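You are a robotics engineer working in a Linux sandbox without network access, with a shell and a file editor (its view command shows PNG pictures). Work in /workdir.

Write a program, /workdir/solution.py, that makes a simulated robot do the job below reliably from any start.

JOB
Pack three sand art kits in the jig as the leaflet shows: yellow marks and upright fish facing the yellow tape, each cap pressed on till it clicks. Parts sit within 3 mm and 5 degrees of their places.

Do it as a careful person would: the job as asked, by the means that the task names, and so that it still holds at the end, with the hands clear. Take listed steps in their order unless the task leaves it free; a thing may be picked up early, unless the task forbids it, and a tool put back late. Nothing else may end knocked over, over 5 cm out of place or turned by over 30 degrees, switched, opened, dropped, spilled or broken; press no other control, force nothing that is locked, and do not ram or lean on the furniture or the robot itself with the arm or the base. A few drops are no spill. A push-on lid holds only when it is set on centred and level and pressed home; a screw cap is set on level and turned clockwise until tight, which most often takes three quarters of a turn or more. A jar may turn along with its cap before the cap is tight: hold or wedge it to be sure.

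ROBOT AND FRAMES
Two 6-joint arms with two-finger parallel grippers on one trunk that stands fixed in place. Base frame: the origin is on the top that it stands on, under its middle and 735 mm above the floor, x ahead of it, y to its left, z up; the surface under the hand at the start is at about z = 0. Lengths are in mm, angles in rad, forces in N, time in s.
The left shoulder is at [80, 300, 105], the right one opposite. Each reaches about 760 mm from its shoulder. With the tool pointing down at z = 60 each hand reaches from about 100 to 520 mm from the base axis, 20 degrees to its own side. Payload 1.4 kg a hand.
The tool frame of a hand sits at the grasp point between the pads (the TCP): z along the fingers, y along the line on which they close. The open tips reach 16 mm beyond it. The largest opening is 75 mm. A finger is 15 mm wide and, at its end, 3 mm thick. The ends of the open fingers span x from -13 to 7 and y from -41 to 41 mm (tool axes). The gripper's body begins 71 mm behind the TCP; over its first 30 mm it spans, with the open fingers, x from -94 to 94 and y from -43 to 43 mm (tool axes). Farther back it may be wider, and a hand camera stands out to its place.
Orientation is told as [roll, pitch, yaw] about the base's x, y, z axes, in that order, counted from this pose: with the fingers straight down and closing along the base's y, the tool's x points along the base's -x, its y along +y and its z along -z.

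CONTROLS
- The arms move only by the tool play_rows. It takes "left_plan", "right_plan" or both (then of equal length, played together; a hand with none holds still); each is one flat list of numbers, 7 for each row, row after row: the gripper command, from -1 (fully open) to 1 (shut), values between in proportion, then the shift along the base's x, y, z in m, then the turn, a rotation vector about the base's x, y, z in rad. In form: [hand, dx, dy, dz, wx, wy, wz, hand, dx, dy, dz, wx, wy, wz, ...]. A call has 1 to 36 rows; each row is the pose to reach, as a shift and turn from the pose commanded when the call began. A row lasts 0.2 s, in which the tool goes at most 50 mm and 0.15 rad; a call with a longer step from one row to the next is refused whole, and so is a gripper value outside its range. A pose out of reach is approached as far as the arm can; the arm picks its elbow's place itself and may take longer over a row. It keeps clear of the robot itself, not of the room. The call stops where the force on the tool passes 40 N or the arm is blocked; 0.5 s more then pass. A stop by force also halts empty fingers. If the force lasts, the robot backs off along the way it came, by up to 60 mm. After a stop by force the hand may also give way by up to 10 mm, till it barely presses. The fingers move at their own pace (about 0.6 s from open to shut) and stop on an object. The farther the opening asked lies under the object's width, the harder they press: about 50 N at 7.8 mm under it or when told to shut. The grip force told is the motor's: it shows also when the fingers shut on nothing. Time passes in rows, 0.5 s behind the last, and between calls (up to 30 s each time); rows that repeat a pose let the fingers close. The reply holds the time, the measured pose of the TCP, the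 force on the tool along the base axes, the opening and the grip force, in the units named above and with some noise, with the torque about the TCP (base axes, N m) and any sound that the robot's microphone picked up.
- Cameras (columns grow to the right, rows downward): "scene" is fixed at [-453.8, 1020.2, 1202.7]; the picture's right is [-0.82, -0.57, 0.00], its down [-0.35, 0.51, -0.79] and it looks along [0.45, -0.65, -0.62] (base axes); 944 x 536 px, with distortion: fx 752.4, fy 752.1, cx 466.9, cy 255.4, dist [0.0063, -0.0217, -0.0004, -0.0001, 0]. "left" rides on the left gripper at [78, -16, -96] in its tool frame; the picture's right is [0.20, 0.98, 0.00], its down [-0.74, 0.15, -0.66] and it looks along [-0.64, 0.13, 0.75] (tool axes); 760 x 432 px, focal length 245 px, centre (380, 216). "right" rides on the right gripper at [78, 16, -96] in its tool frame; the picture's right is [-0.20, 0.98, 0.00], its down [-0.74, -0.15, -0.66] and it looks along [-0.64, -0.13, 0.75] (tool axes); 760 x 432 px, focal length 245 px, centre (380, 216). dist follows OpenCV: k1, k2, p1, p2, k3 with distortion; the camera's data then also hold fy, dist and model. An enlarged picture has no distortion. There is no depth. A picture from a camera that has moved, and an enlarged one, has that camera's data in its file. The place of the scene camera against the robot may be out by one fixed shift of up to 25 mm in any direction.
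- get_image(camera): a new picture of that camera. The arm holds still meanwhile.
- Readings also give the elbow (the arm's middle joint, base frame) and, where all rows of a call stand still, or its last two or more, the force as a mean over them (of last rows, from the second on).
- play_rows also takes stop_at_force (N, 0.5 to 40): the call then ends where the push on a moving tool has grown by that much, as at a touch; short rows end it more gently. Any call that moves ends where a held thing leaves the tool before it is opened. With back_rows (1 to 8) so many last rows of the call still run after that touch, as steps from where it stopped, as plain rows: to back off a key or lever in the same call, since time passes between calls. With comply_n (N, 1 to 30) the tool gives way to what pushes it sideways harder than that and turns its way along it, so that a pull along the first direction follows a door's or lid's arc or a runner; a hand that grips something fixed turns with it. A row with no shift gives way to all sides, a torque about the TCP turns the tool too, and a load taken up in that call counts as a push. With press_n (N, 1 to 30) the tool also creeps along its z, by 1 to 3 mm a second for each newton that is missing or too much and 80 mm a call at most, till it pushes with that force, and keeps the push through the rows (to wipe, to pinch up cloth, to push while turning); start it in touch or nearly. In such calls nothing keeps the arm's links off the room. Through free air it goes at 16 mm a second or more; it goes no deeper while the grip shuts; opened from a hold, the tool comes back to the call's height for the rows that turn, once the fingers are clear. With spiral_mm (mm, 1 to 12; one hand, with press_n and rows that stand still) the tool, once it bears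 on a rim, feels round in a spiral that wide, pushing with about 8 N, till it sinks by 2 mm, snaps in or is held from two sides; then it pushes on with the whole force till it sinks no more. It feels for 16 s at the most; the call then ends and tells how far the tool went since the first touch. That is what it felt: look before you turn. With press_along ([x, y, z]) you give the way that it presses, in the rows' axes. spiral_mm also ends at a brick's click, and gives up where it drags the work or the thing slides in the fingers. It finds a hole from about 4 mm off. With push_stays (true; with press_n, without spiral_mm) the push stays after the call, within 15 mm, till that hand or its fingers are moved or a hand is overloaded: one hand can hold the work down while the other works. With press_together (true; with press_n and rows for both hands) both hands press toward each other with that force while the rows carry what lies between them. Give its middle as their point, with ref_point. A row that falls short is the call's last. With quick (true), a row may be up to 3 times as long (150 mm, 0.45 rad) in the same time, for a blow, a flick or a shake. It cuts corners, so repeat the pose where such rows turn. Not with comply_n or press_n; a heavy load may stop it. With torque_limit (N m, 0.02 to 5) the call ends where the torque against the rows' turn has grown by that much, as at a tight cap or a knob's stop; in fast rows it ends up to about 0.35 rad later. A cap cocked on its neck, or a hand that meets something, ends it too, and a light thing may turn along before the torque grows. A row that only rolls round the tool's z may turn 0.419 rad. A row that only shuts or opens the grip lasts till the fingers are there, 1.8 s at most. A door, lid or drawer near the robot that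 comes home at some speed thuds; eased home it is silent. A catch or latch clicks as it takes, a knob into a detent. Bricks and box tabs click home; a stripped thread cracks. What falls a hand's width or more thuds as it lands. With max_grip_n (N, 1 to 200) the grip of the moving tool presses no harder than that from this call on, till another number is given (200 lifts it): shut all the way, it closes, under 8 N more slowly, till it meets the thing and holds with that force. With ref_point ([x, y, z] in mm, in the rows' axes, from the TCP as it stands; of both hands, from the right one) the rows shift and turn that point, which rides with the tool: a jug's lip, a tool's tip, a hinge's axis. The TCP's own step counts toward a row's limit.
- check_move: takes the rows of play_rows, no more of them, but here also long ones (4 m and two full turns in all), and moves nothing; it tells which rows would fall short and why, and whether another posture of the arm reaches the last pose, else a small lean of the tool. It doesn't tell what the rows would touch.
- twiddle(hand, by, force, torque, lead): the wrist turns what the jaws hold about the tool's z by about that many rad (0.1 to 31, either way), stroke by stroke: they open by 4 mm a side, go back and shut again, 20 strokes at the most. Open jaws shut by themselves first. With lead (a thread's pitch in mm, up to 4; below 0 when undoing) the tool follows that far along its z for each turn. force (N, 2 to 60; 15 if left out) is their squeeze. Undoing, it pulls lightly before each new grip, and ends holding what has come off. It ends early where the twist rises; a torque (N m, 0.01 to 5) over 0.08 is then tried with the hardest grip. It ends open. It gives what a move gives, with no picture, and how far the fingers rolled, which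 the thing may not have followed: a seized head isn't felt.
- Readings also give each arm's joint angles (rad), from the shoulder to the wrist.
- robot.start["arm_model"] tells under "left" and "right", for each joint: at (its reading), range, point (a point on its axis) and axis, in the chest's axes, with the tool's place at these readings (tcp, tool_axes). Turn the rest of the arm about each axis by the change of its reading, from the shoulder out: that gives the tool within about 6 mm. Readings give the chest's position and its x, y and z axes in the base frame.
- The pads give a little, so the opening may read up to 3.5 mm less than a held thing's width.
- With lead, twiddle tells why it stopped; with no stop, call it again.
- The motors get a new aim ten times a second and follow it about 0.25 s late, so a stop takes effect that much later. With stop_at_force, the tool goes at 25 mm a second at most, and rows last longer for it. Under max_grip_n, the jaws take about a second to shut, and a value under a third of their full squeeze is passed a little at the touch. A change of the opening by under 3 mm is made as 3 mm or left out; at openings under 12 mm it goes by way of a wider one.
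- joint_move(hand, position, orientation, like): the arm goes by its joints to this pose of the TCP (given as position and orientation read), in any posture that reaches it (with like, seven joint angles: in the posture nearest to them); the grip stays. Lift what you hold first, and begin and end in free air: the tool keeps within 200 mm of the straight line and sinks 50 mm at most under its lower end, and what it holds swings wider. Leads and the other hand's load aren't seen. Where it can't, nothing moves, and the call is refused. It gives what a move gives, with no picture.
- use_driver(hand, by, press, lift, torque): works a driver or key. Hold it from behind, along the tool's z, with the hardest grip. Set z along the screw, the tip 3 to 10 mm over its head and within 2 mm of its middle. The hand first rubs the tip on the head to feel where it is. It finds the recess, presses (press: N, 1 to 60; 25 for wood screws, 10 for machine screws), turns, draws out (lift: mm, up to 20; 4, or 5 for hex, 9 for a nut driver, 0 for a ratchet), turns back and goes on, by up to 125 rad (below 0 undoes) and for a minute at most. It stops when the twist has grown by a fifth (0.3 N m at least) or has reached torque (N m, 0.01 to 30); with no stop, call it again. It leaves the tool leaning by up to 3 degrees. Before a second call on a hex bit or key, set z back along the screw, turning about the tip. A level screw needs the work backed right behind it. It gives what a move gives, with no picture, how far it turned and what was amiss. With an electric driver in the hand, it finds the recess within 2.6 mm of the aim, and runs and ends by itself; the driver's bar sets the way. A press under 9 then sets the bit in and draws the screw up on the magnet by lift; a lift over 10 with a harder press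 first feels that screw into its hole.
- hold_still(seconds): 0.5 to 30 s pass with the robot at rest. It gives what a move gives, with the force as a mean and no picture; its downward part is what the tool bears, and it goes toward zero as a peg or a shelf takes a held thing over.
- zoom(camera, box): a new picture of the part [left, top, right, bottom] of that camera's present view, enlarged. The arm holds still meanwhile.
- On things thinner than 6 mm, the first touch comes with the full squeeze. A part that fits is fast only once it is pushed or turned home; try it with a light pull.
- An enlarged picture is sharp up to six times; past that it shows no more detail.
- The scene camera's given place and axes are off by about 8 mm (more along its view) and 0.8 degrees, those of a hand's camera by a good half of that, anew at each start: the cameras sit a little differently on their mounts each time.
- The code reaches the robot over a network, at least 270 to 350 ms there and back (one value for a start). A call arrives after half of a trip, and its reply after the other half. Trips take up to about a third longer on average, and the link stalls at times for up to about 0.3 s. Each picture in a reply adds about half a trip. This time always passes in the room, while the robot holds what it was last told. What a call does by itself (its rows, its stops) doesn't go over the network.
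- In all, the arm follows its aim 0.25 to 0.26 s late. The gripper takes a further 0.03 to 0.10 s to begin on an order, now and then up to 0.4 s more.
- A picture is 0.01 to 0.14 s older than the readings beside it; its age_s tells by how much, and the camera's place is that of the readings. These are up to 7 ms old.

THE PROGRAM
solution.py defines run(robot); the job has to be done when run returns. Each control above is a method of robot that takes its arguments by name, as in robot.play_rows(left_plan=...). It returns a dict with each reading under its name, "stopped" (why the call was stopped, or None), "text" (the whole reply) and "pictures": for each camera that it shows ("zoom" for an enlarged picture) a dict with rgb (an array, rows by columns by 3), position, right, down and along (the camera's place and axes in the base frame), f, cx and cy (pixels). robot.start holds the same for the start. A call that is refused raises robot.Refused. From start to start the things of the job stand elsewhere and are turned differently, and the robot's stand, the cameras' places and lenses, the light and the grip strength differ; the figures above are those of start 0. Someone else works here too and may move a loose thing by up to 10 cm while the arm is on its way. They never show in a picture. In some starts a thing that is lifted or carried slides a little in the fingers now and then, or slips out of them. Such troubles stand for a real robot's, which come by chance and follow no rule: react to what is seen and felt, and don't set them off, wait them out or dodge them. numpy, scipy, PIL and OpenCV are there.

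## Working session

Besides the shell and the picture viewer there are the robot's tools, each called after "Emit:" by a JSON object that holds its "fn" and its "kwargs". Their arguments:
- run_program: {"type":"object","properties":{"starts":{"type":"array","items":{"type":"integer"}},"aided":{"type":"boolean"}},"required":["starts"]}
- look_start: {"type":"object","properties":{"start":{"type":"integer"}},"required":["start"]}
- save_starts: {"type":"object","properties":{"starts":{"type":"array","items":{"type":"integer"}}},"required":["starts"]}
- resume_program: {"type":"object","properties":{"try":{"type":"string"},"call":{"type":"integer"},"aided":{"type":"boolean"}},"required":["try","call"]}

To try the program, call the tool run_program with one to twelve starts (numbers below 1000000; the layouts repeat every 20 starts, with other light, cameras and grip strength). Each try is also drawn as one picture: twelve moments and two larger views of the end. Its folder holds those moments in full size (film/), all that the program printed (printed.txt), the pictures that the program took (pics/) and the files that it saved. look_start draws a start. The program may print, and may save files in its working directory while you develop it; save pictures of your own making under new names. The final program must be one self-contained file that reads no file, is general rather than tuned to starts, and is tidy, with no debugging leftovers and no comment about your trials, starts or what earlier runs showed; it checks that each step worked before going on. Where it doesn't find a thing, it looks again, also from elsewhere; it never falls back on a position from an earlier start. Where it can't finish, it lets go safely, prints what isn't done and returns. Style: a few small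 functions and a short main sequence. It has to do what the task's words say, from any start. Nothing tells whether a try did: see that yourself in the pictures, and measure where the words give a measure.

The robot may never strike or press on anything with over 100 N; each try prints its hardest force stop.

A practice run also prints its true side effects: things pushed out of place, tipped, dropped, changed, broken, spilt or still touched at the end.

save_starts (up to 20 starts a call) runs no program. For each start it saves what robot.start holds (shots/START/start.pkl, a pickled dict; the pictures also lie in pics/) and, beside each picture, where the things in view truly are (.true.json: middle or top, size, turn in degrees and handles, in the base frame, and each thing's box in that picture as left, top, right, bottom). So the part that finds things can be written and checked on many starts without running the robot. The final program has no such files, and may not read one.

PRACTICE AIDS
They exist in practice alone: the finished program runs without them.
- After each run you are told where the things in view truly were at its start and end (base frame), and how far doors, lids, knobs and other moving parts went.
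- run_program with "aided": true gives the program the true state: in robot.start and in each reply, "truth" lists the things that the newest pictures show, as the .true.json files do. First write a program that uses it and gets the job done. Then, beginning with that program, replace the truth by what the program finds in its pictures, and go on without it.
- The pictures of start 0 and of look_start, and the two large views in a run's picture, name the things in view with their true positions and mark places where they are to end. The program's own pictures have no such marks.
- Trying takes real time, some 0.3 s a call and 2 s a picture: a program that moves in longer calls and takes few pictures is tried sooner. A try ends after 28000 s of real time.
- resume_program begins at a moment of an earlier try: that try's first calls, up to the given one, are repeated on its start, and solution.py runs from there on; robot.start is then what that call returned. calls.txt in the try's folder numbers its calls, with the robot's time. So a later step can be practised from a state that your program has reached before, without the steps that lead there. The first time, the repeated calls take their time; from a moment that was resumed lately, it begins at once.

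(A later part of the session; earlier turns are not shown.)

```bash
cd /workdir && cat src/k_act.py
```

```text
# ---------------------------------------------------------------- handling parts

def corners(thing, low=-np.inf, high=np.inf):
    """The corners of a thing, or of its slice between two heights."""
    bounds = np.vstack([thing.shape.bounds[:2], thing.shape.bounds[2].clip(low, high)])
    return apply(thing.world(), np.array(list(itertools.product(*bounds))))


def slip(part):
    """How a held part may have slid and swung between the pads."""
    return spread(inv(part.local), (5, 0.1, 7), (0.2, 7, 0.2))


def note_hold(arm, part, kind, grasp, local):
    """Notes that a part lies flat between the pads, as near to this pose in the tool's frame as that allows."""
    pose = kind.pose[grasp]
    off = untwist(local @ pose) * (1, 0, 1, 0, 1, 0)
    part.put(arm.tool, twist(off) @ inv(pose), spread(pose, (0.8, 0.3, 0.8), (0.6, 0.8, 0.6)))
    arm.hold = Hold(part, kind, grasp, arm.gap)


def watch(cell, watcher, holder, point):
    """Brings the free hand's camera to where it sees a held part side on, and finds how that sits in the fingers."""
    part, kind, grasp, _ = holder.hold
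    note_hold(holder, part, kind, grasp, part.local)
    tool, before = holder.tool.world(), inv(part.local)
    watcher.aim_at(point, 300, [0.8 * side * tool[:3, 1] + 0.6 * UP for side in (-1, 1)])
    cell.observe(cell.look(watcher), holder.tool)
    view = watcher.camera.picture(np.vstack([corners(part), tool[:3, 3] + np.r_[np.eye(3), -np.eye(3)] * 70]))
    cell.track(view, part, slip(part), (20, -20, 40, -40, 60, -60, 80, -80) if kind is CAPS else ())
    if separation(before, inv(part.local)) > 14:
        holder.hold = holder.hold._replace(grasp=kind.nearest(inv(part.local)))
        raise Setback(f'a {kind.name} has slid in the fingers')


def take(cell, arm, kind, part, grasp, spin):
    """Closes the fingers on a part, guided by the hand's camera."""
    def goal(back):
        return part.world() @ spin @ kind.pose[grasp] @ shift(z=-back)

    width, back = kind.width[grasp], kind.standoff[grasp]
    arm.set_gap(kind.gap[grasp])
    arm.reach(goal(back + 25), goal(back + 12), goal(back))
    view = cell.look(arm)
    if part.parent and not cell.observe(view, part.parent) and part.parent.shape in (RACK, TRAY):
        raise Setback(f'the holder of a {kind.name} is not where it was')
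    for step in (back, 10):
        view = arm.camera.picture(corners(part))
        if part.parent:
            seen = cell.observe(view, part, 0.2)
        else:
            seen = cell.track(view, part, level_doubt(part.world(), 6, 6, 2, 2)).merit > 0.25
        if not seen and not arm.other().hold:
            raise Setback(f'a {kind.name} is not where it was')
        if step == back and not arm.other().hold and arm.solve(shift(z=part.depth + 7) @ goal(0))[1] < 0:
            raise Setback(f'a {kind.name} could not be lifted with this grasp')
        arm.slide(goal(step))
    cell.observe(arm.camera.picture(corners(part)), part)
    arm.slide(goal(4))
    arm.slide(goal(0))
    arm.set_gap(0, kind.force)
    if not max(width - 4.5, 0.5) < arm.gap < width + 3:
        arm.set_gap(kind.gap[grasp])
        arm.slide(goal(back))
        raise Setback(f'the fingers missed a {kind.name}')
    note_hold(arm, part, kind, grasp, inv(arm.tool.world()) @ part.world() @ spin)


def let_go(arm, way=None):
    """Opens the fingers and draws them back, by a step in the tool's frame or else till they are clear."""
    (_, kind, grasp, _), arm.hold = arm.hold, None
    arm.set_gap(kind.gap[grasp])
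    arm.slide(arm.tool.world() @ (shift(z=-kind.standoff[grasp]) if way is None else way))


def lifted(cell, arm, holder, point):
    """Whether a rack or tray has come up at this point of it, along with a part that is stuck there."""
    cell.probe.put(None, holder.world(), level_doubt(holder.world(), 4, 2, 8, 5))
    view = arm.camera.picture()
    if cell.measure(view, holder).merit > 0.6:
        return False
    found = cell.measure(view, holder, cell.probe)
    return found.merit < 0.25 or (found.pose @ inv(holder.world()) @ point)[2] > point[2] + 7


def pick_up(cell, arm, kind, part, grasp, spin):
    """Takes a part and draws it straight up; if it is stuck in its holder, it is put down again."""
    holder, local, foot = part.parent, part.local, part.world()[:, 3]
    take(cell, arm, kind, part, grasp, spin)
    start = arm.tool.world()
    for rise in np.arange(4, part.depth + HOVER + 3, 7):
        if rise < part.depth + 7 or arm.solve(shift(z=rise) @ start)[1] > 0:
            arm.slide(shift(z=rise) @ start, pace=4)
    if holder and holder.shape in (RACK, TRAY):
        holder.loosen(level_doubt(holder.world(), 1.5, 0.7))
        if lifted(cell, arm, holder, foot):
            arm.slide(start, pace=5)
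            part.put(holder, local, spread(HERE, 1, 2))
            let_go(arm)
            raise Setback(f'a {kind.name} was stuck in its holder')
    if arm.solve(shift(z=part.depth + HOVER + 15) @ start)[1] > 0.03:
        arm.slide(shift(z=part.depth + HOVER + 15) @ start)


def hand_over(cell, giver, taker, grasp):
    part, kind, held, _ = giver.hold
    pose, ease = meeting(giver, taker, inv(part.local), kind.pose[grasp], kind.standoff[[held, grasp]] + 25, cell.obstacles())
    if ease < 0.03:
        kind.shares[held, grasp] /= 2
        raise Setback('the hands have no place to meet')
    taker.park()
    giver.reach(pose @ inv(part.local))
    watch(cell, taker, giver, corners(part).mean(0))
    take(cell, taker, kind, part, grasp, HERE)
    let_go(giver, shift(z=-kind.standoff[held] - 20))


class Insertion:
    """Puts the part that an arm holds into a seat, while the other hand's camera watches."""

    def __init__(self, cell, arm, seat, spin):
        self.cell, self.arm, self.watcher, self.seat, self.spin, self.offset = cell, arm, arm.other(), seat, spin, HERE
        self.part, self.kind, self.grasp, _ = arm.hold
        self.deepest = self.kind.sink(seat.depth)[self.grasp]
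        for self.tilt in np.linspace(0, self.kind.tilt, 4):
            if arm.solve(self.goal(-HOVER - 8))[1] > 0.08:
                break

    def goal(self, sink):
        pose = self.seat.parent.world() @ self.seat.local @ self.spin @ self.offset
        return entry(self.arm, pose, self.seat.depth, sink, self.tilt) @ inv(self.part.local)

    def approach(self):
        self.watcher.park()
        self.arm.reach(self.goal(-HOVER - 25), self.goal(-HOVER - 12), self.goal(-HOVER))
        self.cell.observe(self.cell.look(self.arm), self.seat.parent)
        watch(self.cell, self.watcher, self.arm, corners(self.part, high=0).mean(0))
        self.line_up(-HOVER)

    def line_up(self, sink):
        """Holds the part over the seat and finds with both cameras how the two lie to each other."""
        self.arm.slide(self.goal(sink), pace=8)
        self.seat.parent.loosen(level_doubt(self.seat.parent.world(), 0.2, 0.1))
        foot, seen = corners(self.part, high=50), False
        for arm in (self.watcher, self.arm):
            view = arm.camera.picture(np.vstack([foot, foot - UP * 40]))
            seen |= self.cell.observe(view, self.seat.parent)
            if arm is self.watcher:
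                self.cell.track(view, self.part, slip(self.part))
            else:
                self.cell.observe(view, self.part)
        if not seen:
            raise Setback(f'the place for a {self.kind.name} is not where it was')

    def lower(self):
        """Lowers the part step by step and tells whether it went in; if it is held up, it is raised again."""
        sinks = [sink for sink in (-4, 0, 9, 19, 31, 45) if sink < self.deepest - 4] + [self.deepest]
        for step, sink in enumerate(sinks):
            self.arm.slide(self.goal(sink), pace=4)
            lag = ((self.arm.tool.world() - self.goal(sink)) @ self.part.local)[2, 3]
            say('      lag', sink, [], [float(lag)], 'lead', self.arm.lead)
            if lag > 6.5:
                self.arm.push(UP * 3 - self.arm.lead, 4)
                self.arm.slide(*[self.goal(above) for above in sinks[step::-1] if above < sink - lag - 5], self.goal(-HOVER), pace=6)
                return False
        self.arm.relax()
        return True

    def release(self):
        """Lets the part sink to the bottom of its seat, and looks whether it did."""
        hidden = self.seat.depth > 50
        self.part.settle(self.seat)
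        let_go(self.arm, shift(*self.arm.tool.world()[2, :3] * 10) if hidden else None)
        for arm in (self.watcher, self.arm):
            found = self.cell.track(arm.camera.picture(corners(self.part)), self.part, spread(HERE, (0.5, 0.5, 15), 0.3))
            if found.merit > 0.2 or found.count < 90 or hidden:
                return
        self.part.lose()
        raise Setback(f'a {self.kind.name} is not in its place')

    def run(self):
        snaps = self.cell.snaps
        self.approach()
        for _ in range(4):
            say('      poke', untwist(self.offset), 'tilt', self.tilt)
            self.arm.lead = np.zeros(3)
            self.line_up(-8)
            if self.lower():
                self.release()
                self.part.home = self.cell.snaps > snaps if self.kind is CAPS else self.part.proud() < 3
                return
            self.offset = twist(RNG.normal(size=6) * (1, 0.7, 0, 0, 0, 0.012))
        raise Setback(f'a {self.kind.name} would not go in')


def pressing(cell, kind, part, gap):
    """The arm that best presses on the middle of a part's top, and its tool's pose in the part's frame."""
    angles = np.array(list(itertools.product(EDGES if kind is BOARDS else FACES, range(-45, 46, 5), (-8, 0, 8))))
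    poses = shift(z=kind.shape.boxes[0, 2, 1]) @ np.array([turn('ZYX', row) for row in angles]) @ DOWN @ shift(z=-16)
    scores = []
    for arm in cell.arms:
        joints, margin = arm.solve(shift(z=[[0], [25]]) @ part.world() @ poses)
        room = cell.obstacles(but=[part]).clearance(arm, joints[1], hand_balls(arm.side, gap))
        scores.append(np.minimum(margin.min(0) / 0.12, room / 20).clip(max=1) - abs(angles) @ (0, 0.01, 0.04))
    index, best = np.unravel_index((scores + RNG.normal(size=np.shape(scores)) * 0.02).argmax(), np.shape(scores))
    return cell.arms[index], poses[best]


def press(cell, kind, part):
    """Presses a part home with the fingertips.  On a cap they stand astride the tab, and press till it clicks."""
    gap, force, snaps = (14, 31, cell.snaps) if kind is CAPS else (0, 10, cell.snaps)
    arm, pose = pressing(cell, kind, part, gap)
    arm.other().park()
    arm.set_gap(gap)
    arm.reach(*shift(z=[50, 37, 25]) @ part.world() @ pose)
    cell.look(arm)
    for rise in (25, 20, 6):
        cell.observe(arm.camera.picture(corners(part, low=kind.shape.bounds[2, 1] - 50)), part)
        arm.slide(shift(z=rise) @ part.world() @ pose, pace=6)
    above, arm.lead = arm.tool.world(), np.zeros(3)
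    while cell.snaps == snaps and (arm.force[2] < force or arm.lead[2] > -15) and arm.lead[2] > -120:
        arm.push(-UP * (8 if arm.force[2] < 20 else 5), 3)
    arm.relax()
    part.home = cell.snaps > snaps or kind is not CAPS
    arm.slide(shift(z=19) @ above, pace=8)
    if not part.home:
        part.depth, part.seat = part.depth - part.proud(), None
        raise Setback('a cap did not click')
    part.settle(part.seat)


def set_down(cell, arm):
    """Lays the held part on a free spot of the table."""
    part, kind, grasp, _ = arm.hold
    rests = np.array([shift(z=-4) @ pose for pose in tumbled(part.shape).poses])
    spots = twist(RNG.uniform((*TABLE_AREA[::2], 0, 0, 0, -np.pi), (*TABLE_AREA[1::2], 0, 0, 0, np.pi), (4000, 6)))
    poses = spots @ rests[RNG.integers(len(rests), size=len(spots))] @ inv(part.local)
    joints, margin = arm.solve(shift(z=[[0], [30]]) @ poses)
    room = cell.obstacles(arm).clearance(arm, joints[0], hand_balls(arm.side, kind.gap[grasp]))
    best = np.min([margin.min(0) * 200, arm.gauge()(joints[1]).min(1), room + 15], 0).argmax()
    arm.travel(joints[1, best])
    arm.slide(poses[best], pace=5)
    part.put(None, part.world(), spread(HERE, 3, 3))
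    let_go(arm)


# ---------------------------------------------------------------- the job

def plan(cell, kind, seats):
    """The part to be packed next, its seat, the route there, and how the part is to be turned at both ends."""
    def tables(thing, pose, depth, tilt, but):
        obstacles = cell.obstacles(but=but)
        scores, spins = np.array([ease(arm, kind, pose, depth, obstacles, tilt) for arm in cell.arms]).transpose(1, 0, 2)
        for failed, index, grasp in cell.failures:
            if failed is thing:
                scores[index, grasp] /= 2
        return scores, spins.astype(int)

    holders = [arm for arm in cell.arms if arm.hold]
    if holders:
        parts, taking = [holders[0].hold.part], np.zeros((1, 2, 2, len(kind.pose)), int)
        taking[0, 0, cell.arms.index(holders[0]), holders[0].hold.grasp] = 1
    else:
        parts = [part for part in cell.all(kind.shape) if not part.seat]
        taking = [tables(part, part.world(), part.depth, 0, [part]) for part in parts]
    seats = [seat for seat in seats if not any(thing.seat is seat for thing in cell.things)]
    leaving = [tables(seat, seat.parent.world() @ seat.local, seat.depth, kind.tilt,
                      [part for part in parts if part.parent is seat.parent]) for seat in seats]
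    routes = [[best_route(kind, start[0], end[0]) for end in leaving] for start in taking]
    costs = np.minimum([[cost for cost, _ in row] for row in routes], 99)
    p, s = min(zip(*linear_sum_assignment(costs)), key=lambda pair: costs[pair] - 50 * parts[pair[0]].rides(cell.all(JIG)[0]))
    if costs[p, s] == 99:
        cell.failures.clear()
        raise Setback(f'no {kind.name} can be brought to its place')
    route = routes[p][s][1]
    return parts[p], seats[s], route, kind.turns[[taking[p][1][route[0]], leaving[s][1][route[-1]]]]


def advance(cell, kind, seats):
    """Takes the next step with a part: picks it up, hands it over, puts it in or presses it home."""
    for part in cell.all(kind.shape):
        if part.seat and not part.home:
            return press(cell, kind, part)
    part, seat, route, spins = plan(cell, kind, seats)
    arm, holds = cell.arms[route[0][0]], any(arm.hold for arm in cell.arms)
    try:
        if not holds:
            arm.other().park()
            pick_up(cell, arm, kind, part, route[0][1], spins[0])
        elif len(route) > 1:
            hand_over(cell, arm, arm.other(), route[1][1])
        else:
            Insertion(cell, arm, seat, spins[1]).run()
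    except Setback:
        cell.failures.append((seat if holds else part, *route[-1 if holds else 0]))
        raise


def unpacked(cell, kind):
    return len(POCKETS) - sum(part.home for part in cell.all(kind.shape))


def pack(cell, kind, seats):
    """Fills the seats with parts of one kind.  For loose parts, and after a setback, the robot first takes stock."""
    setbacks, unsure = 0, any(not part.parent for part in cell.all(kind.shape))
    while unpacked(cell, kind):
        try:
            if unsure:
                take_stock(cell, kind)
            unsure = False
            advance(cell, kind, seats)
        except Setback:
            setbacks, unsure = setbacks + 1, True
            cell.mistrust += 1
            if setbacks > 12:
                raise


def withdraw(cell):
    """Lays down what is still held, and takes both hands clear."""
    for arm in sorted(cell.arms, key=lambda arm: bool(arm.hold)):
        with contextlib.suppress(Setback, cell.robot.Refused):
            if arm.hold:
                set_down(cell, arm)
            arm.park()


def run(robot):
    cell = Cell(robot)
    contents = {BOARDS: ((0, 5.6, 2), 106), STRIPS: ((-22, -2.73, 2), 106), STICKS: ((28.05, -2.71, 2), 106),
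                CAPS: ((0, 0, 93.6), 14.4)}
    try:
        survey(cell)
        pack(cell, CASES, [Seat(cell.all(JIG)[0], shift(x, 0, 10.5), 29.5) for x in POCKETS])
        for kind, (place, depth) in contents.items():
            pack(cell, kind, [Seat(case, shift(*place), depth) for case in cell.all(CASE)])
    except (Setback, robot.Refused) as trouble:
        missing = [f'{unpacked(cell, kind)} x {kind.name}' for kind in (CASES, *contents) if unpacked(cell, kind)]
        print(f'Gave up: {trouble}.  Not packed: {", ".join(missing)}.')
    withdraw(cell)
```

```bash
cd /workdir && cat src/c_vision.py src/d_kinematics.py src/e_belief.py
```

```text
# ---------------------------------------------------------------- seeing

FAINT = 0.12    # where the tone changes by less, shading decides which side of an edge is the brighter
Fit = namedtuple('Fit', 'merit count share pose weight pull')


class View:
    """A picture and the pose of its camera."""

    def __init__(self, picture, camera=None):
        self.camera, self.pose = camera, np.eye(4)
        axes = np.stack([picture['right'], picture['down'], picture['along']], 1)
        self.pose[:3, :3], self.pose[:3, 3] = Rotation.from_matrix(axes).as_matrix(), picture['position']
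        self.f, self.centre = picture['f'], np.array([picture['cx'], picture['cy']]) - 0.5
        self.rgb = picture['rgb'].astype(np.float32)
        self.size = np.array(self.rgb.shape[1::-1])
        self.blurs = {}

    def pixels(self, points):
        """Where points, given in the camera's frame, lie in the picture."""
        return points[..., :2] / np.maximum(points[..., 2:], 1.0) * self.f + self.centre

    def rays(self, pixels):
        return np.c_[(pixels - self.centre) / self.f, np.ones(len(pixels))]

    def shows(self, points):
        pixels = self.pixels(points)
        return (points[..., 2] > 15) & np.all((pixels > 3) & (pixels < self.size - 4), -1)

    def sample(self, pixels, blur, feature=np.asarray):
        if (blur, feature) not in self.blurs:
            self.blurs[blur, feature] = feature(cv2.GaussianBlur(self.rgb, (0, 0), blur))
        return cv2.remap(self.blurs[blur, feature], pixels.astype(np.float32), None, cv2.INTER_LINEAR,
                         borderMode=cv2.BORDER_REPLICATE)


def tone(rgb):
    """Brightness and two hues, whose differences depend on neither exposure nor colour cast.
    Brightness counts for little, as shadows change it."""
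    return np.log(rgb + np.float32(12)) @ OPPONENT


def slant(rgb):
    """Cosine and sine of twice the angle at which an edge runs, whichever of its sides is brighter."""
    down, right = np.gradient(np.log(rgb + np.float32(12)), axis=(0, 1))
    xx, yy, xy = dot(right, right), dot(down, down), dot(right, down)
    grain = np.float32(4 * np.median(xx + yy) + 0.012 ** 2)
    return cv2.merge([xx - yy, 2 * xy]) / (xx + yy + grain)[..., None]


class Backdrop:
    """What a camera should see round some rays, of things that stand on the table."""

    def __init__(self, things, camera, rays, margin):
        quads = np.concatenate([apply(inv(camera) @ pose, shape.quads) for shape, pose in things])
        paint = np.concatenate([shape.paint for shape, _ in things])
        normal = np.cross(quads[:, 2] - quads[:, 0], quads[:, 3] - quads[:, 1])
        normal /= np.linalg.norm(normal, axis=1, keepdims=True)
        offset = dot(normal, quads[:, 0])
        seen = (offset < 0) & (quads[..., 2].max(1) > 0)
        seen &= (quads[..., :2] > quads[..., 2:] * (rays[:, :2].min(0) - margin)).any(1).all(1)
        seen &= (quads[..., :2] < quads[..., 2:] * (rays[:, :2].max(0) + margin)).any(1).all(1)
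        self.sides = np.cross(np.roll(quads, -1, 1), quads)[seen].transpose(1, 2, 0).astype(np.float32)
        self.normal, self.offset = normal[seen].astype(np.float32), offset[seen].astype(np.float32)
        self.opening = paint[seen] == 'opening'
        light = np.where(paint[seen] == 'black', 1, 0.79 + 0.21 * np.maximum(normal[seen] @ camera[2, :3], 0))
        colours = np.array([COLOURS.get(name, (np.nan,) * 3) for name in paint[seen]]).reshape(-1, 3)
        self.tones = tone(np.vstack([colours * light[:, None], COLOURS['table']]))

    def cast(self, rays):
        """The depth and the tone that each ray meets; the tone is NaN where it can't be foretold."""
        rays = rays.astype(np.float32)
        within = np.all([rays @ side >= 0 for side in self.sides], 0)
        depth = np.where(within, self.offset / np.minimum(rays @ self.normal.T, -1e-9), np.inf)
        for column in np.flatnonzero(self.opening):
            rows = np.flatnonzero(within[:, column])
            level = depth[rows, column, None]
            depth[rows] = np.where((depth[rows] > level - 0.01) & (depth[rows] < level + 0.01), np.inf, depth[rows])
        depth = np.c_[depth, np.full(len(rays), 1e9)]
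        return depth.min(1), self.tones[depth.argmin(1)]


def in_sight(view, shape, pose, others):
    """The share of a thing that is in the picture and not behind other things."""
    points = apply(inv(view.pose) @ pose, shape.marks[::len(shape.marks) // 200 + 1])
    rays = view.rays(view.pixels(points))
    return (view.shows(points) & (Backdrop(others, view.pose, rays, 0).cast(rays)[0] > points[:, 2] - 8)).mean()


def outline(view, shape, pose, others, reach, count):
    """Points on a thing's visible edges: their places in its frame, the normals in the picture and
    the change of tone between `reach` pixels to either side."""
    local = inv(view.pose) @ pose
    points = apply(local, shape.marks)
    pixels = view.pixels(points)
    step = view.pixels(points + shape.steps @ local[:3, :3].T) - pixels
    length = (np.linalg.norm(step, axis=1) + 1e-9) * view.shows(points)
    pitch = max(3.0, length.sum() / (8 * count))
    chosen = np.flatnonzero(np.diff(np.floor(np.cumsum(length) / pitch), prepend=0))
    if not len(chosen):
        return np.zeros((0, 3)), np.zeros((0, 2)), np.zeros((0, 3))
    rays = view.rays(pixels[chosen])
    backdrop = Backdrop([(shape, pose)] + others, view.pose, rays, (reach + 3) / view.f)
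    chosen = chosen[backdrop.cast(rays)[0] > points[chosen, 2] - 0.3]
    normal = step[chosen, ::-1] * (-1, 1) / length[chosen, None]
    ahead, behind, *wide = [backdrop.cast(view.rays(pixels[chosen] + normal * r))[1]
                            for r in (reach, -reach, reach + 3, -reach - 3)]
    change = ahead - behind
    useful = np.flatnonzero((np.linalg.norm(change, axis=1) > 0.025) & np.isfinite(sum(wide)[:, 0]))
    useful = useful[np.unique(np.linspace(0, len(useful) - 1, min(count, len(useful))).astype(int))]
    return shape.marks[chosen[useful]], normal[useful], change[useful].astype(np.float32)


def agreement(view, poses, edges, reach):
    """For each pose, from -1 to 1, how well the picture shows the outline there."""
    marks, normal, change = edges
    if len(marks) < 8:
        return np.zeros(len(poses))
    local = (inv(view.pose) @ poses).astype(np.float32)
    x, y, z = [local[:, row] @ np.c_[marks, np.ones(len(marks))].T.astype(np.float32) for row in range(3)]
    scale = np.float32(view.f) / np.maximum(z, 1)
    pixels = cv2.merge([x * scale, y * scale])
    ahead, behind = [view.sample(pixels + np.float32(view.centre + normal * r), reach / 2, tone) for r in (reach, -reach)]
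    seen = cv2.split(ahead - behind)
    size = dot(change, change)
    match = 2 * sum(a * b for a, b in zip(seen, change.T)) / (sum(a * a for a in seen) + size + 0.001)
    across, down = normal.T.astype(np.float32)
    cos, sin = cv2.split(view.sample(pixels + np.float32(view.centre), reach / 2, slant))
    match = np.where(size < FAINT ** 2, cos * (across ** 2 - down ** 2) + sin * 2 * across * down, match)
    weight = np.clip(size, 0.02, 0.03)
    return match @ weight / weight.sum()


def search(view, shape, guess, others, doubt):
    """Narrows a cloud of poses round a guess down to the one that fits the picture best."""
    marks = outline(view, shape, guess, others, 2, 60)[0]
    if len(marks) < 8:
        return guess
    cloud = RNG.normal(size=(3000, doubt.shape[1]))
    moved = view.pixels(apply(inv(view.pose) @ guess @ twist(cloud[:200] @ doubt.T), marks))
    width = np.median(np.linalg.norm(moved - np.median(moved, 0), axis=2))
    extent = np.ptp(np.median(moved, 0), axis=0).max()
    reach, best = 2.0 ** np.clip(np.round(np.log2(min(width / 3, extent / 16) + 1e-6)), 1, 4), guess
    while reach >= 2:
        edges = outline(view, shape, best, others, reach, 130)
        for _ in range(3):
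            poses = guess @ twist(cloud @ doubt.T)
            score = agreement(view, poses, edges, reach) - 0.003 * dot(cloud, cloud)
            order = np.argsort(-score)[:40]
            best, elite = poses[order[0]], cloud[order]
            pick = RNG.integers(40, size=(3, 700))
            cloud = np.vstack([elite, elite[pick[0]] + RNG.uniform(0, 0.7, (700, 1)) * (elite[pick[1]] - elite[pick[2]])
                               + RNG.normal(size=(700, cloud.shape[1])) * 0.25 * reach / max(width, reach)])
        reach /= 2
    return best


def edge_offsets(view, pose, edges):
    """For each outline point: how it moves across the edge with the pose, and the places and
    strengths of the like edges that the picture shows near it."""
    marks, normal, change = edges
    local = inv(view.pose) @ pose
    pixels = view.pixels(apply(local, marks))
    moved = view.pixels(apply(local @ twist(np.diag([1e-2] * 3 + [1e-4] * 3)), marks)) - pixels
    slope = np.einsum('knc,nc->nk', moved, normal) / ([1e-2] * 3 + [1e-4] * 3)
    across = np.arange(-7, 7.1, 0.5)
    line = pixels[:, None] + across[:, None] * normal[:, None]
    profile = sum(view.sample(line + k * normal[:, None, ::-1] * (-1, 1), 0.8) for k in (-2, 0, 2)) / 3
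    rise = np.gradient(profile, 0.5, axis=1) / (profile.mean(1, keepdims=True) + 12) @ OPPONENT
    size = np.linalg.norm(change, axis=1, keepdims=True)
    rise = np.maximum(np.einsum('nsc,nc->ns', rise, change / size), 0.7 * abs(rise[..., 0]) * (size < FAINT))
    before, here, after = rise[:, :-2], rise[:, 1:-1], rise[:, 2:]
    peak = (here > before) & (here >= after) & (here > 0.002)
    place = across[1:-1] + 0.25 * (after - before) / np.maximum(2 * here - before - after, 1e-6)
    return slope, np.where(peak, place, 99), np.where(peak, here ** 2 / (here ** 2 + 0.012 ** 2 + (0.1 * size) ** 2), 0)


def refine(view, shape, guess, pose, others, doubt):
    """Fits a thing's edges to a fraction of a pixel, weighed against the guess and its doubt.  Also gives
    what the picture alone tells of the step from the guess: an information matrix and vector."""
    prior = inv(doubt @ doubt.T + np.diag([1e-6] * 3 + [1e-10] * 3))
    weight, pull = np.zeros((6, 6)), np.zeros(6)
    for widths in ((2.5, 2, 1.5, 1.2), (1.5, 1.2, 1, 0.8, 0.8)):
        edges = outline(view, shape, pose, others, 1, 400)
        if not len(edges[0]):
            break
        slope, place, strength = edge_offsets(view, pose, edges)
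        away, step = untwist(inv(guess) @ pose), np.zeros(6)
        for width in np.repeat(widths, 2):
            share = strength * np.exp(-0.5 * ((place - (slope @ step)[:, None]) / width) ** 2)
            total = share.sum(1) + 1e-9
            aim, trust = (share * place).sum(1) / total, total / (total + 0.15) / 2.5 ** 2
            weight, pull = slope.T * trust @ slope, slope.T @ (trust * (aim + slope @ away))
            step = np.linalg.solve(weight + prior, pull) - away
        pose = pose @ twist(step)
    return pose, weight, pull


def fit(view, shape, riders, guess, others, doubt, tries):
    """A thing's pose in a picture, with the things that ride on it as a help."""
    whole, fits = shape.carrying(riders), []
    while len(fits) < tries and not any(found.merit > 0.7 for found in fits):
        start = search(view, whole, guess, others, doubt)
        carried = [(rider, start @ local) for rider, local in riders]
        pose, weight, pull = refine(view, shape, guess, start, others + carried, doubt)
        edges = outline(view, whole, pose, others, 2, 300)
        merit = agreement(view, pose[None], edges, 2)[0] * min(len(edges[0]) / 90, 1)
        fits.append(Fit(merit, len(edges[0]), in_sight(view, whole, pose, others), pose, weight, pull))
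    return max(fits, key=lambda found: found.merit)


def hunt(view, shape, rests, area, vacant):
    """The likeliest poses of a thing that lies at some vacant place in an area (x0, x1, y0, y1), turned any way."""
    size, found = np.ptp(shape.bounds, axis=1).max(), []
    xs, ys = [np.arange(low + (high - low) % size / 2, high + 1, size) for low, high in np.reshape(area, (2, 2))]
    cloud = twist(RNG.uniform(-0.5, 0.5, (2500, 6)) * (size, size, 0, 0, 0, np.radians(30)))
    for x, y, yaw, rest in itertools.product(xs, ys, range(0, 360, 30), rests):
        middle = apply(inv(view.pose), np.array([[x, y, 0]]))
        if view.shows(middle)[0]:
            reach = max(2, round(size / 30 * view.f / middle[0, 2]))
            local = turn('z', yaw) @ rest
            poses = shift(x, y) @ cloud @ local
            scores = agreement(view, poses, outline(view, shape, shift(x, y) @ local, [], reach, 50), reach) * vacant(poses)
            found.append((scores.max(), poses[scores.argmax()]))
    return [pose for _, pose in sorted(found, key=lambda pair: -pair[0])[:10]]


# ---------------------------------------------------------------- kinematics

UPPER_ARM, FOREARM, ELBOW_BEND = 264.0, 252.25, 1.811
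LOWER = np.array([-2.58, -1.536, 0.35, -1.536, -1.536, -2.059])
UPPER = np.array([2.58, 2.059, 3.054, 1.536, 1.536, 2.059])


def forward(base, joints):
    """The tool's pose for joint angles, and each joint's place and axis."""
    swing, shoulder, elbow, wrist, side, roll = np.moveaxis(joints, -1, 0)[..., None]
    out = np.concatenate([np.cos(swing), np.sin(swing), 0 * swing], -1)
    across = np.cross(UP, out)
    rise, pitch = ELBOW_BEND - shoulder - elbow, np.pi - shoulder - elbow - wrist
    link, zero = out * np.sin(pitch) - UP * np.cos(pitch), -out * np.cos(pitch) - UP * np.sin(pitch)
    z = link * np.cos(side) + across * np.sin(side)
    x = zero * np.cos(roll) + np.cross(z, zero) * np.sin(roll)
    places = np.cumsum([base + 0 * out, 20 * out, UPPER_ARM * (out * np.sin(shoulder) + UP * np.cos(shoulder)),
                        FOREARM * (out * np.cos(rise) + UP * np.sin(rise)), 74 * link, 40 * z], 0)
    pose = np.zeros(out.shape[:-1] + (4, 4))
    pose[..., :3, :], pose[..., 3, 3] = np.stack([x, np.cross(z, x), z, places[4] + 44 * x + 166.4 * z], -1), 1
    axes = [UP + 0 * out, across, across, across, np.cross(link, across), z]
    return pose, np.moveaxis(places, 0, -2), np.stack(axes, -2)


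def inverse(base, pose):
    """The joint angles for a pose of the tool, and how far (rad) the arm then is from being stretched."""
    x, z = pose[..., :3, 0], pose[..., :3, 2]
    centre = pose[..., :3, 3] - 44 * x - 166.4 * z - base
    swing = np.arctan2(centre[..., 1], centre[..., 0])
    out = np.stack([np.cos(swing), np.sin(swing), 0 * swing], -1)
    pitch, side = np.arctan2(dot(z, out), -z[..., 2]), np.arcsin(np.clip(dot(z, np.cross(UP, out)), -1, 1))
    far, high = dot(centre, out) - 20 - 74 * np.sin(pitch), centre[..., 2] + 74 * np.cos(pitch)
    span = np.hypot(far, high)
    bend = np.arccos(np.clip((span ** 2 - UPPER_ARM ** 2 - FOREARM ** 2) / (2 * UPPER_ARM * FOREARM), -1, 1))
    shoulder = np.arctan2(far, high) - np.arctan2(FOREARM * np.sin(bend), UPPER_ARM + FOREARM * np.cos(bend))
    elbow = bend + ELBOW_BEND - np.pi / 2
    zero = -out * np.cos(pitch)[..., None] - UP * np.sin(pitch)[..., None]
    roll = np.arctan2(dot(x, np.cross(z, zero)), dot(x, zero))
    joints = np.stack([swing, shoulder, elbow, np.pi - pitch - shoulder - elbow, side, roll], -1)
    return joints, (UPPER_ARM + FOREARM - span) / 200


# ---------------------------------------------------------------- what is where

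class Belief:
    """One Kalman filter over the poses of all frames: things, arms and cameras."""

    def __init__(self):
        self.frames, self.cov = [], np.zeros((0, 0))

    def slope(self, thing, viewer):
        """How a frame, as seen from another, moves along its own axes with each unknown."""
        slope = np.zeros((6, len(self.cov)))
        for frame, sign in ((thing, 1), (viewer, -1)):
            while frame:
                slope[:, frame.index] += sign * frame.screws()
                frame = frame.parent
        return spread(inv(thing.world())) @ slope

    def doubt(self, thing, viewer):
        slope = self.slope(thing, viewer)
        return np.linalg.cholesky(slope @ self.cov @ slope.T + np.diag([1e-4] * 3 + [1e-8] * 3))

    def learn(self, thing, viewer, found):
        """Takes in a fit, and tells by how many standard deviations it was off the belief.
        However sharp the picture, it is trusted to 0.25 mm and 0.2 degrees at best."""
        slope = self.slope(thing, viewer)
        shared = self.cov @ slope.T
        scatter = slope @ shared + spread(HERE, 0.25, 0.2) ** 2
        gain = inv(np.eye(6) + found.weight @ scatter)
        self.cov = self.cov - shared @ gain @ found.weight @ shared.T
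        self.cov = (self.cov + self.cov.T) / 2
        pull = gain @ found.pull
        for frame in self.frames:
            frame.nudge(shared[frame.index] @ pull)
        return np.sqrt(pull @ scatter @ pull)


class Frame:
    """A pose on a parent frame, with six unknowns in the belief."""

    def __init__(self, belief, parent, local, doubt):
        self.belief, self.index = belief, slice(len(belief.cov), len(belief.cov) + 6)
        belief.frames.append(self)
        belief.cov = np.pad(belief.cov, (0, 6))
        self.first = parent, local, doubt
        self.put(*self.first)

    def put(self, parent, local, doubt):
        self.parent, self.local = parent, local
        self.belief.cov[self.index] = self.belief.cov[:, self.index] = 0
        self.loosen(doubt)

    def loosen(self, doubt):
        self.belief.cov[self.index, self.index] += doubt @ doubt.T

    def fade(self, keep, doubt):
        """Lets an error that doesn't last give way to a new one."""
        self.local = twist(untwist(self.local) * keep)
        self.belief.cov[self.index] *= keep
        self.belief.cov[:, self.index] *= keep
        self.loosen(doubt * np.sqrt(1 - keep ** 2))

    def rides(self, frame):
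        return self.parent is frame or bool(self.parent and self.parent.rides(frame))

    def world(self):
        return self.parent.world() @ self.local if self.parent else self.local

    def screws(self):
        return spread(self.world())

    def nudge(self, step):
        self.local = self.local @ twist(step)


class Joints(Frame):
    """An arm's six joints; in place of a pose, `local` holds the errors of their readings."""

    def __init__(self, belief, base):
        self.read = np.zeros(6)
        super().__init__(belief, base, np.zeros(6), np.diag(np.radians([1.5, 1.5, 1.5, 2.5, 2.5, 3])))

    def origin(self):
        return self.parent.local[:3, 3]

    def world(self):
        return forward(self.origin(), self.read + self.local)[0]

    def screws(self):
        _, places, axes = forward(self.origin(), self.read + self.local)
        return np.r_[np.cross(places, axes).T, axes.T]

    def nudge(self, step):
        self.local = self.local + step


class Thing(Frame):
    """A frame with a shape.  A part must rise by `depth` to come free; it has a `seat` once it is put in,
    and is `home` once it is known to be all the way down.  A thing with a `heading` may be moved, but not turned round."""

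    def __init__(self, belief, shape, parent, local, doubt, depth=0):
        self.shape, self.depth, self.seat, self.home, self.last, self.heading = shape, depth, None, False, None, np.zeros(3)
        super().__init__(belief, parent, local, doubt)

    def settle(self, seat):
        self.put(seat.parent, seat.local, spread(HERE, (0.6, 0.6, 0.8), (1, 0.6, 0.6)))
        self.seat, self.depth = seat, seat.depth

    def proud(self):
        """How far the part stands above its seat."""
        return self.local[2, 3] - self.seat.local[2, 3]

    def lose(self):
        """Forgets all but where the thing was last."""
        self.last, self.seat = self.last if self.lost() else self.world(), None
        self.put(None, NOWHERE, np.zeros((6, 6)))

    def lost(self):
        return self.world()[2, 3] < NOWHERE[2, 3] / 2


class Camera(Frame):
    def __init__(self, belief, robot, name, parent, mount, doubt):
        self.robot, self.name, self.lens = robot, name, View(robot.start['pictures'][name])
        super().__init__(belief, parent, inv(mount) @ self.lens.pose, doubt)

    def picture(self, points=None):
        """A new view; with points, it is enlarged round them."""
        if points is None:
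            return View(self.robot.get_image(camera=self.name)['pictures'][self.name], self)
        pixels, size = self.lens.pixels(apply(inv(self.world()), points)), self.lens.size
        half = size / 2 * np.clip(((np.ptp(pixels, axis=0) + 25) / size).max(), 0.25, 0.8)
        middle = np.clip((pixels.min(0) + pixels.max(0)) / 2, half, size - half)
        box = np.r_[middle - half, middle + half].round().astype(int).tolist()
        return View(self.robot.zoom(camera=self.name, box=box)['pictures']['zoom'], self)
```

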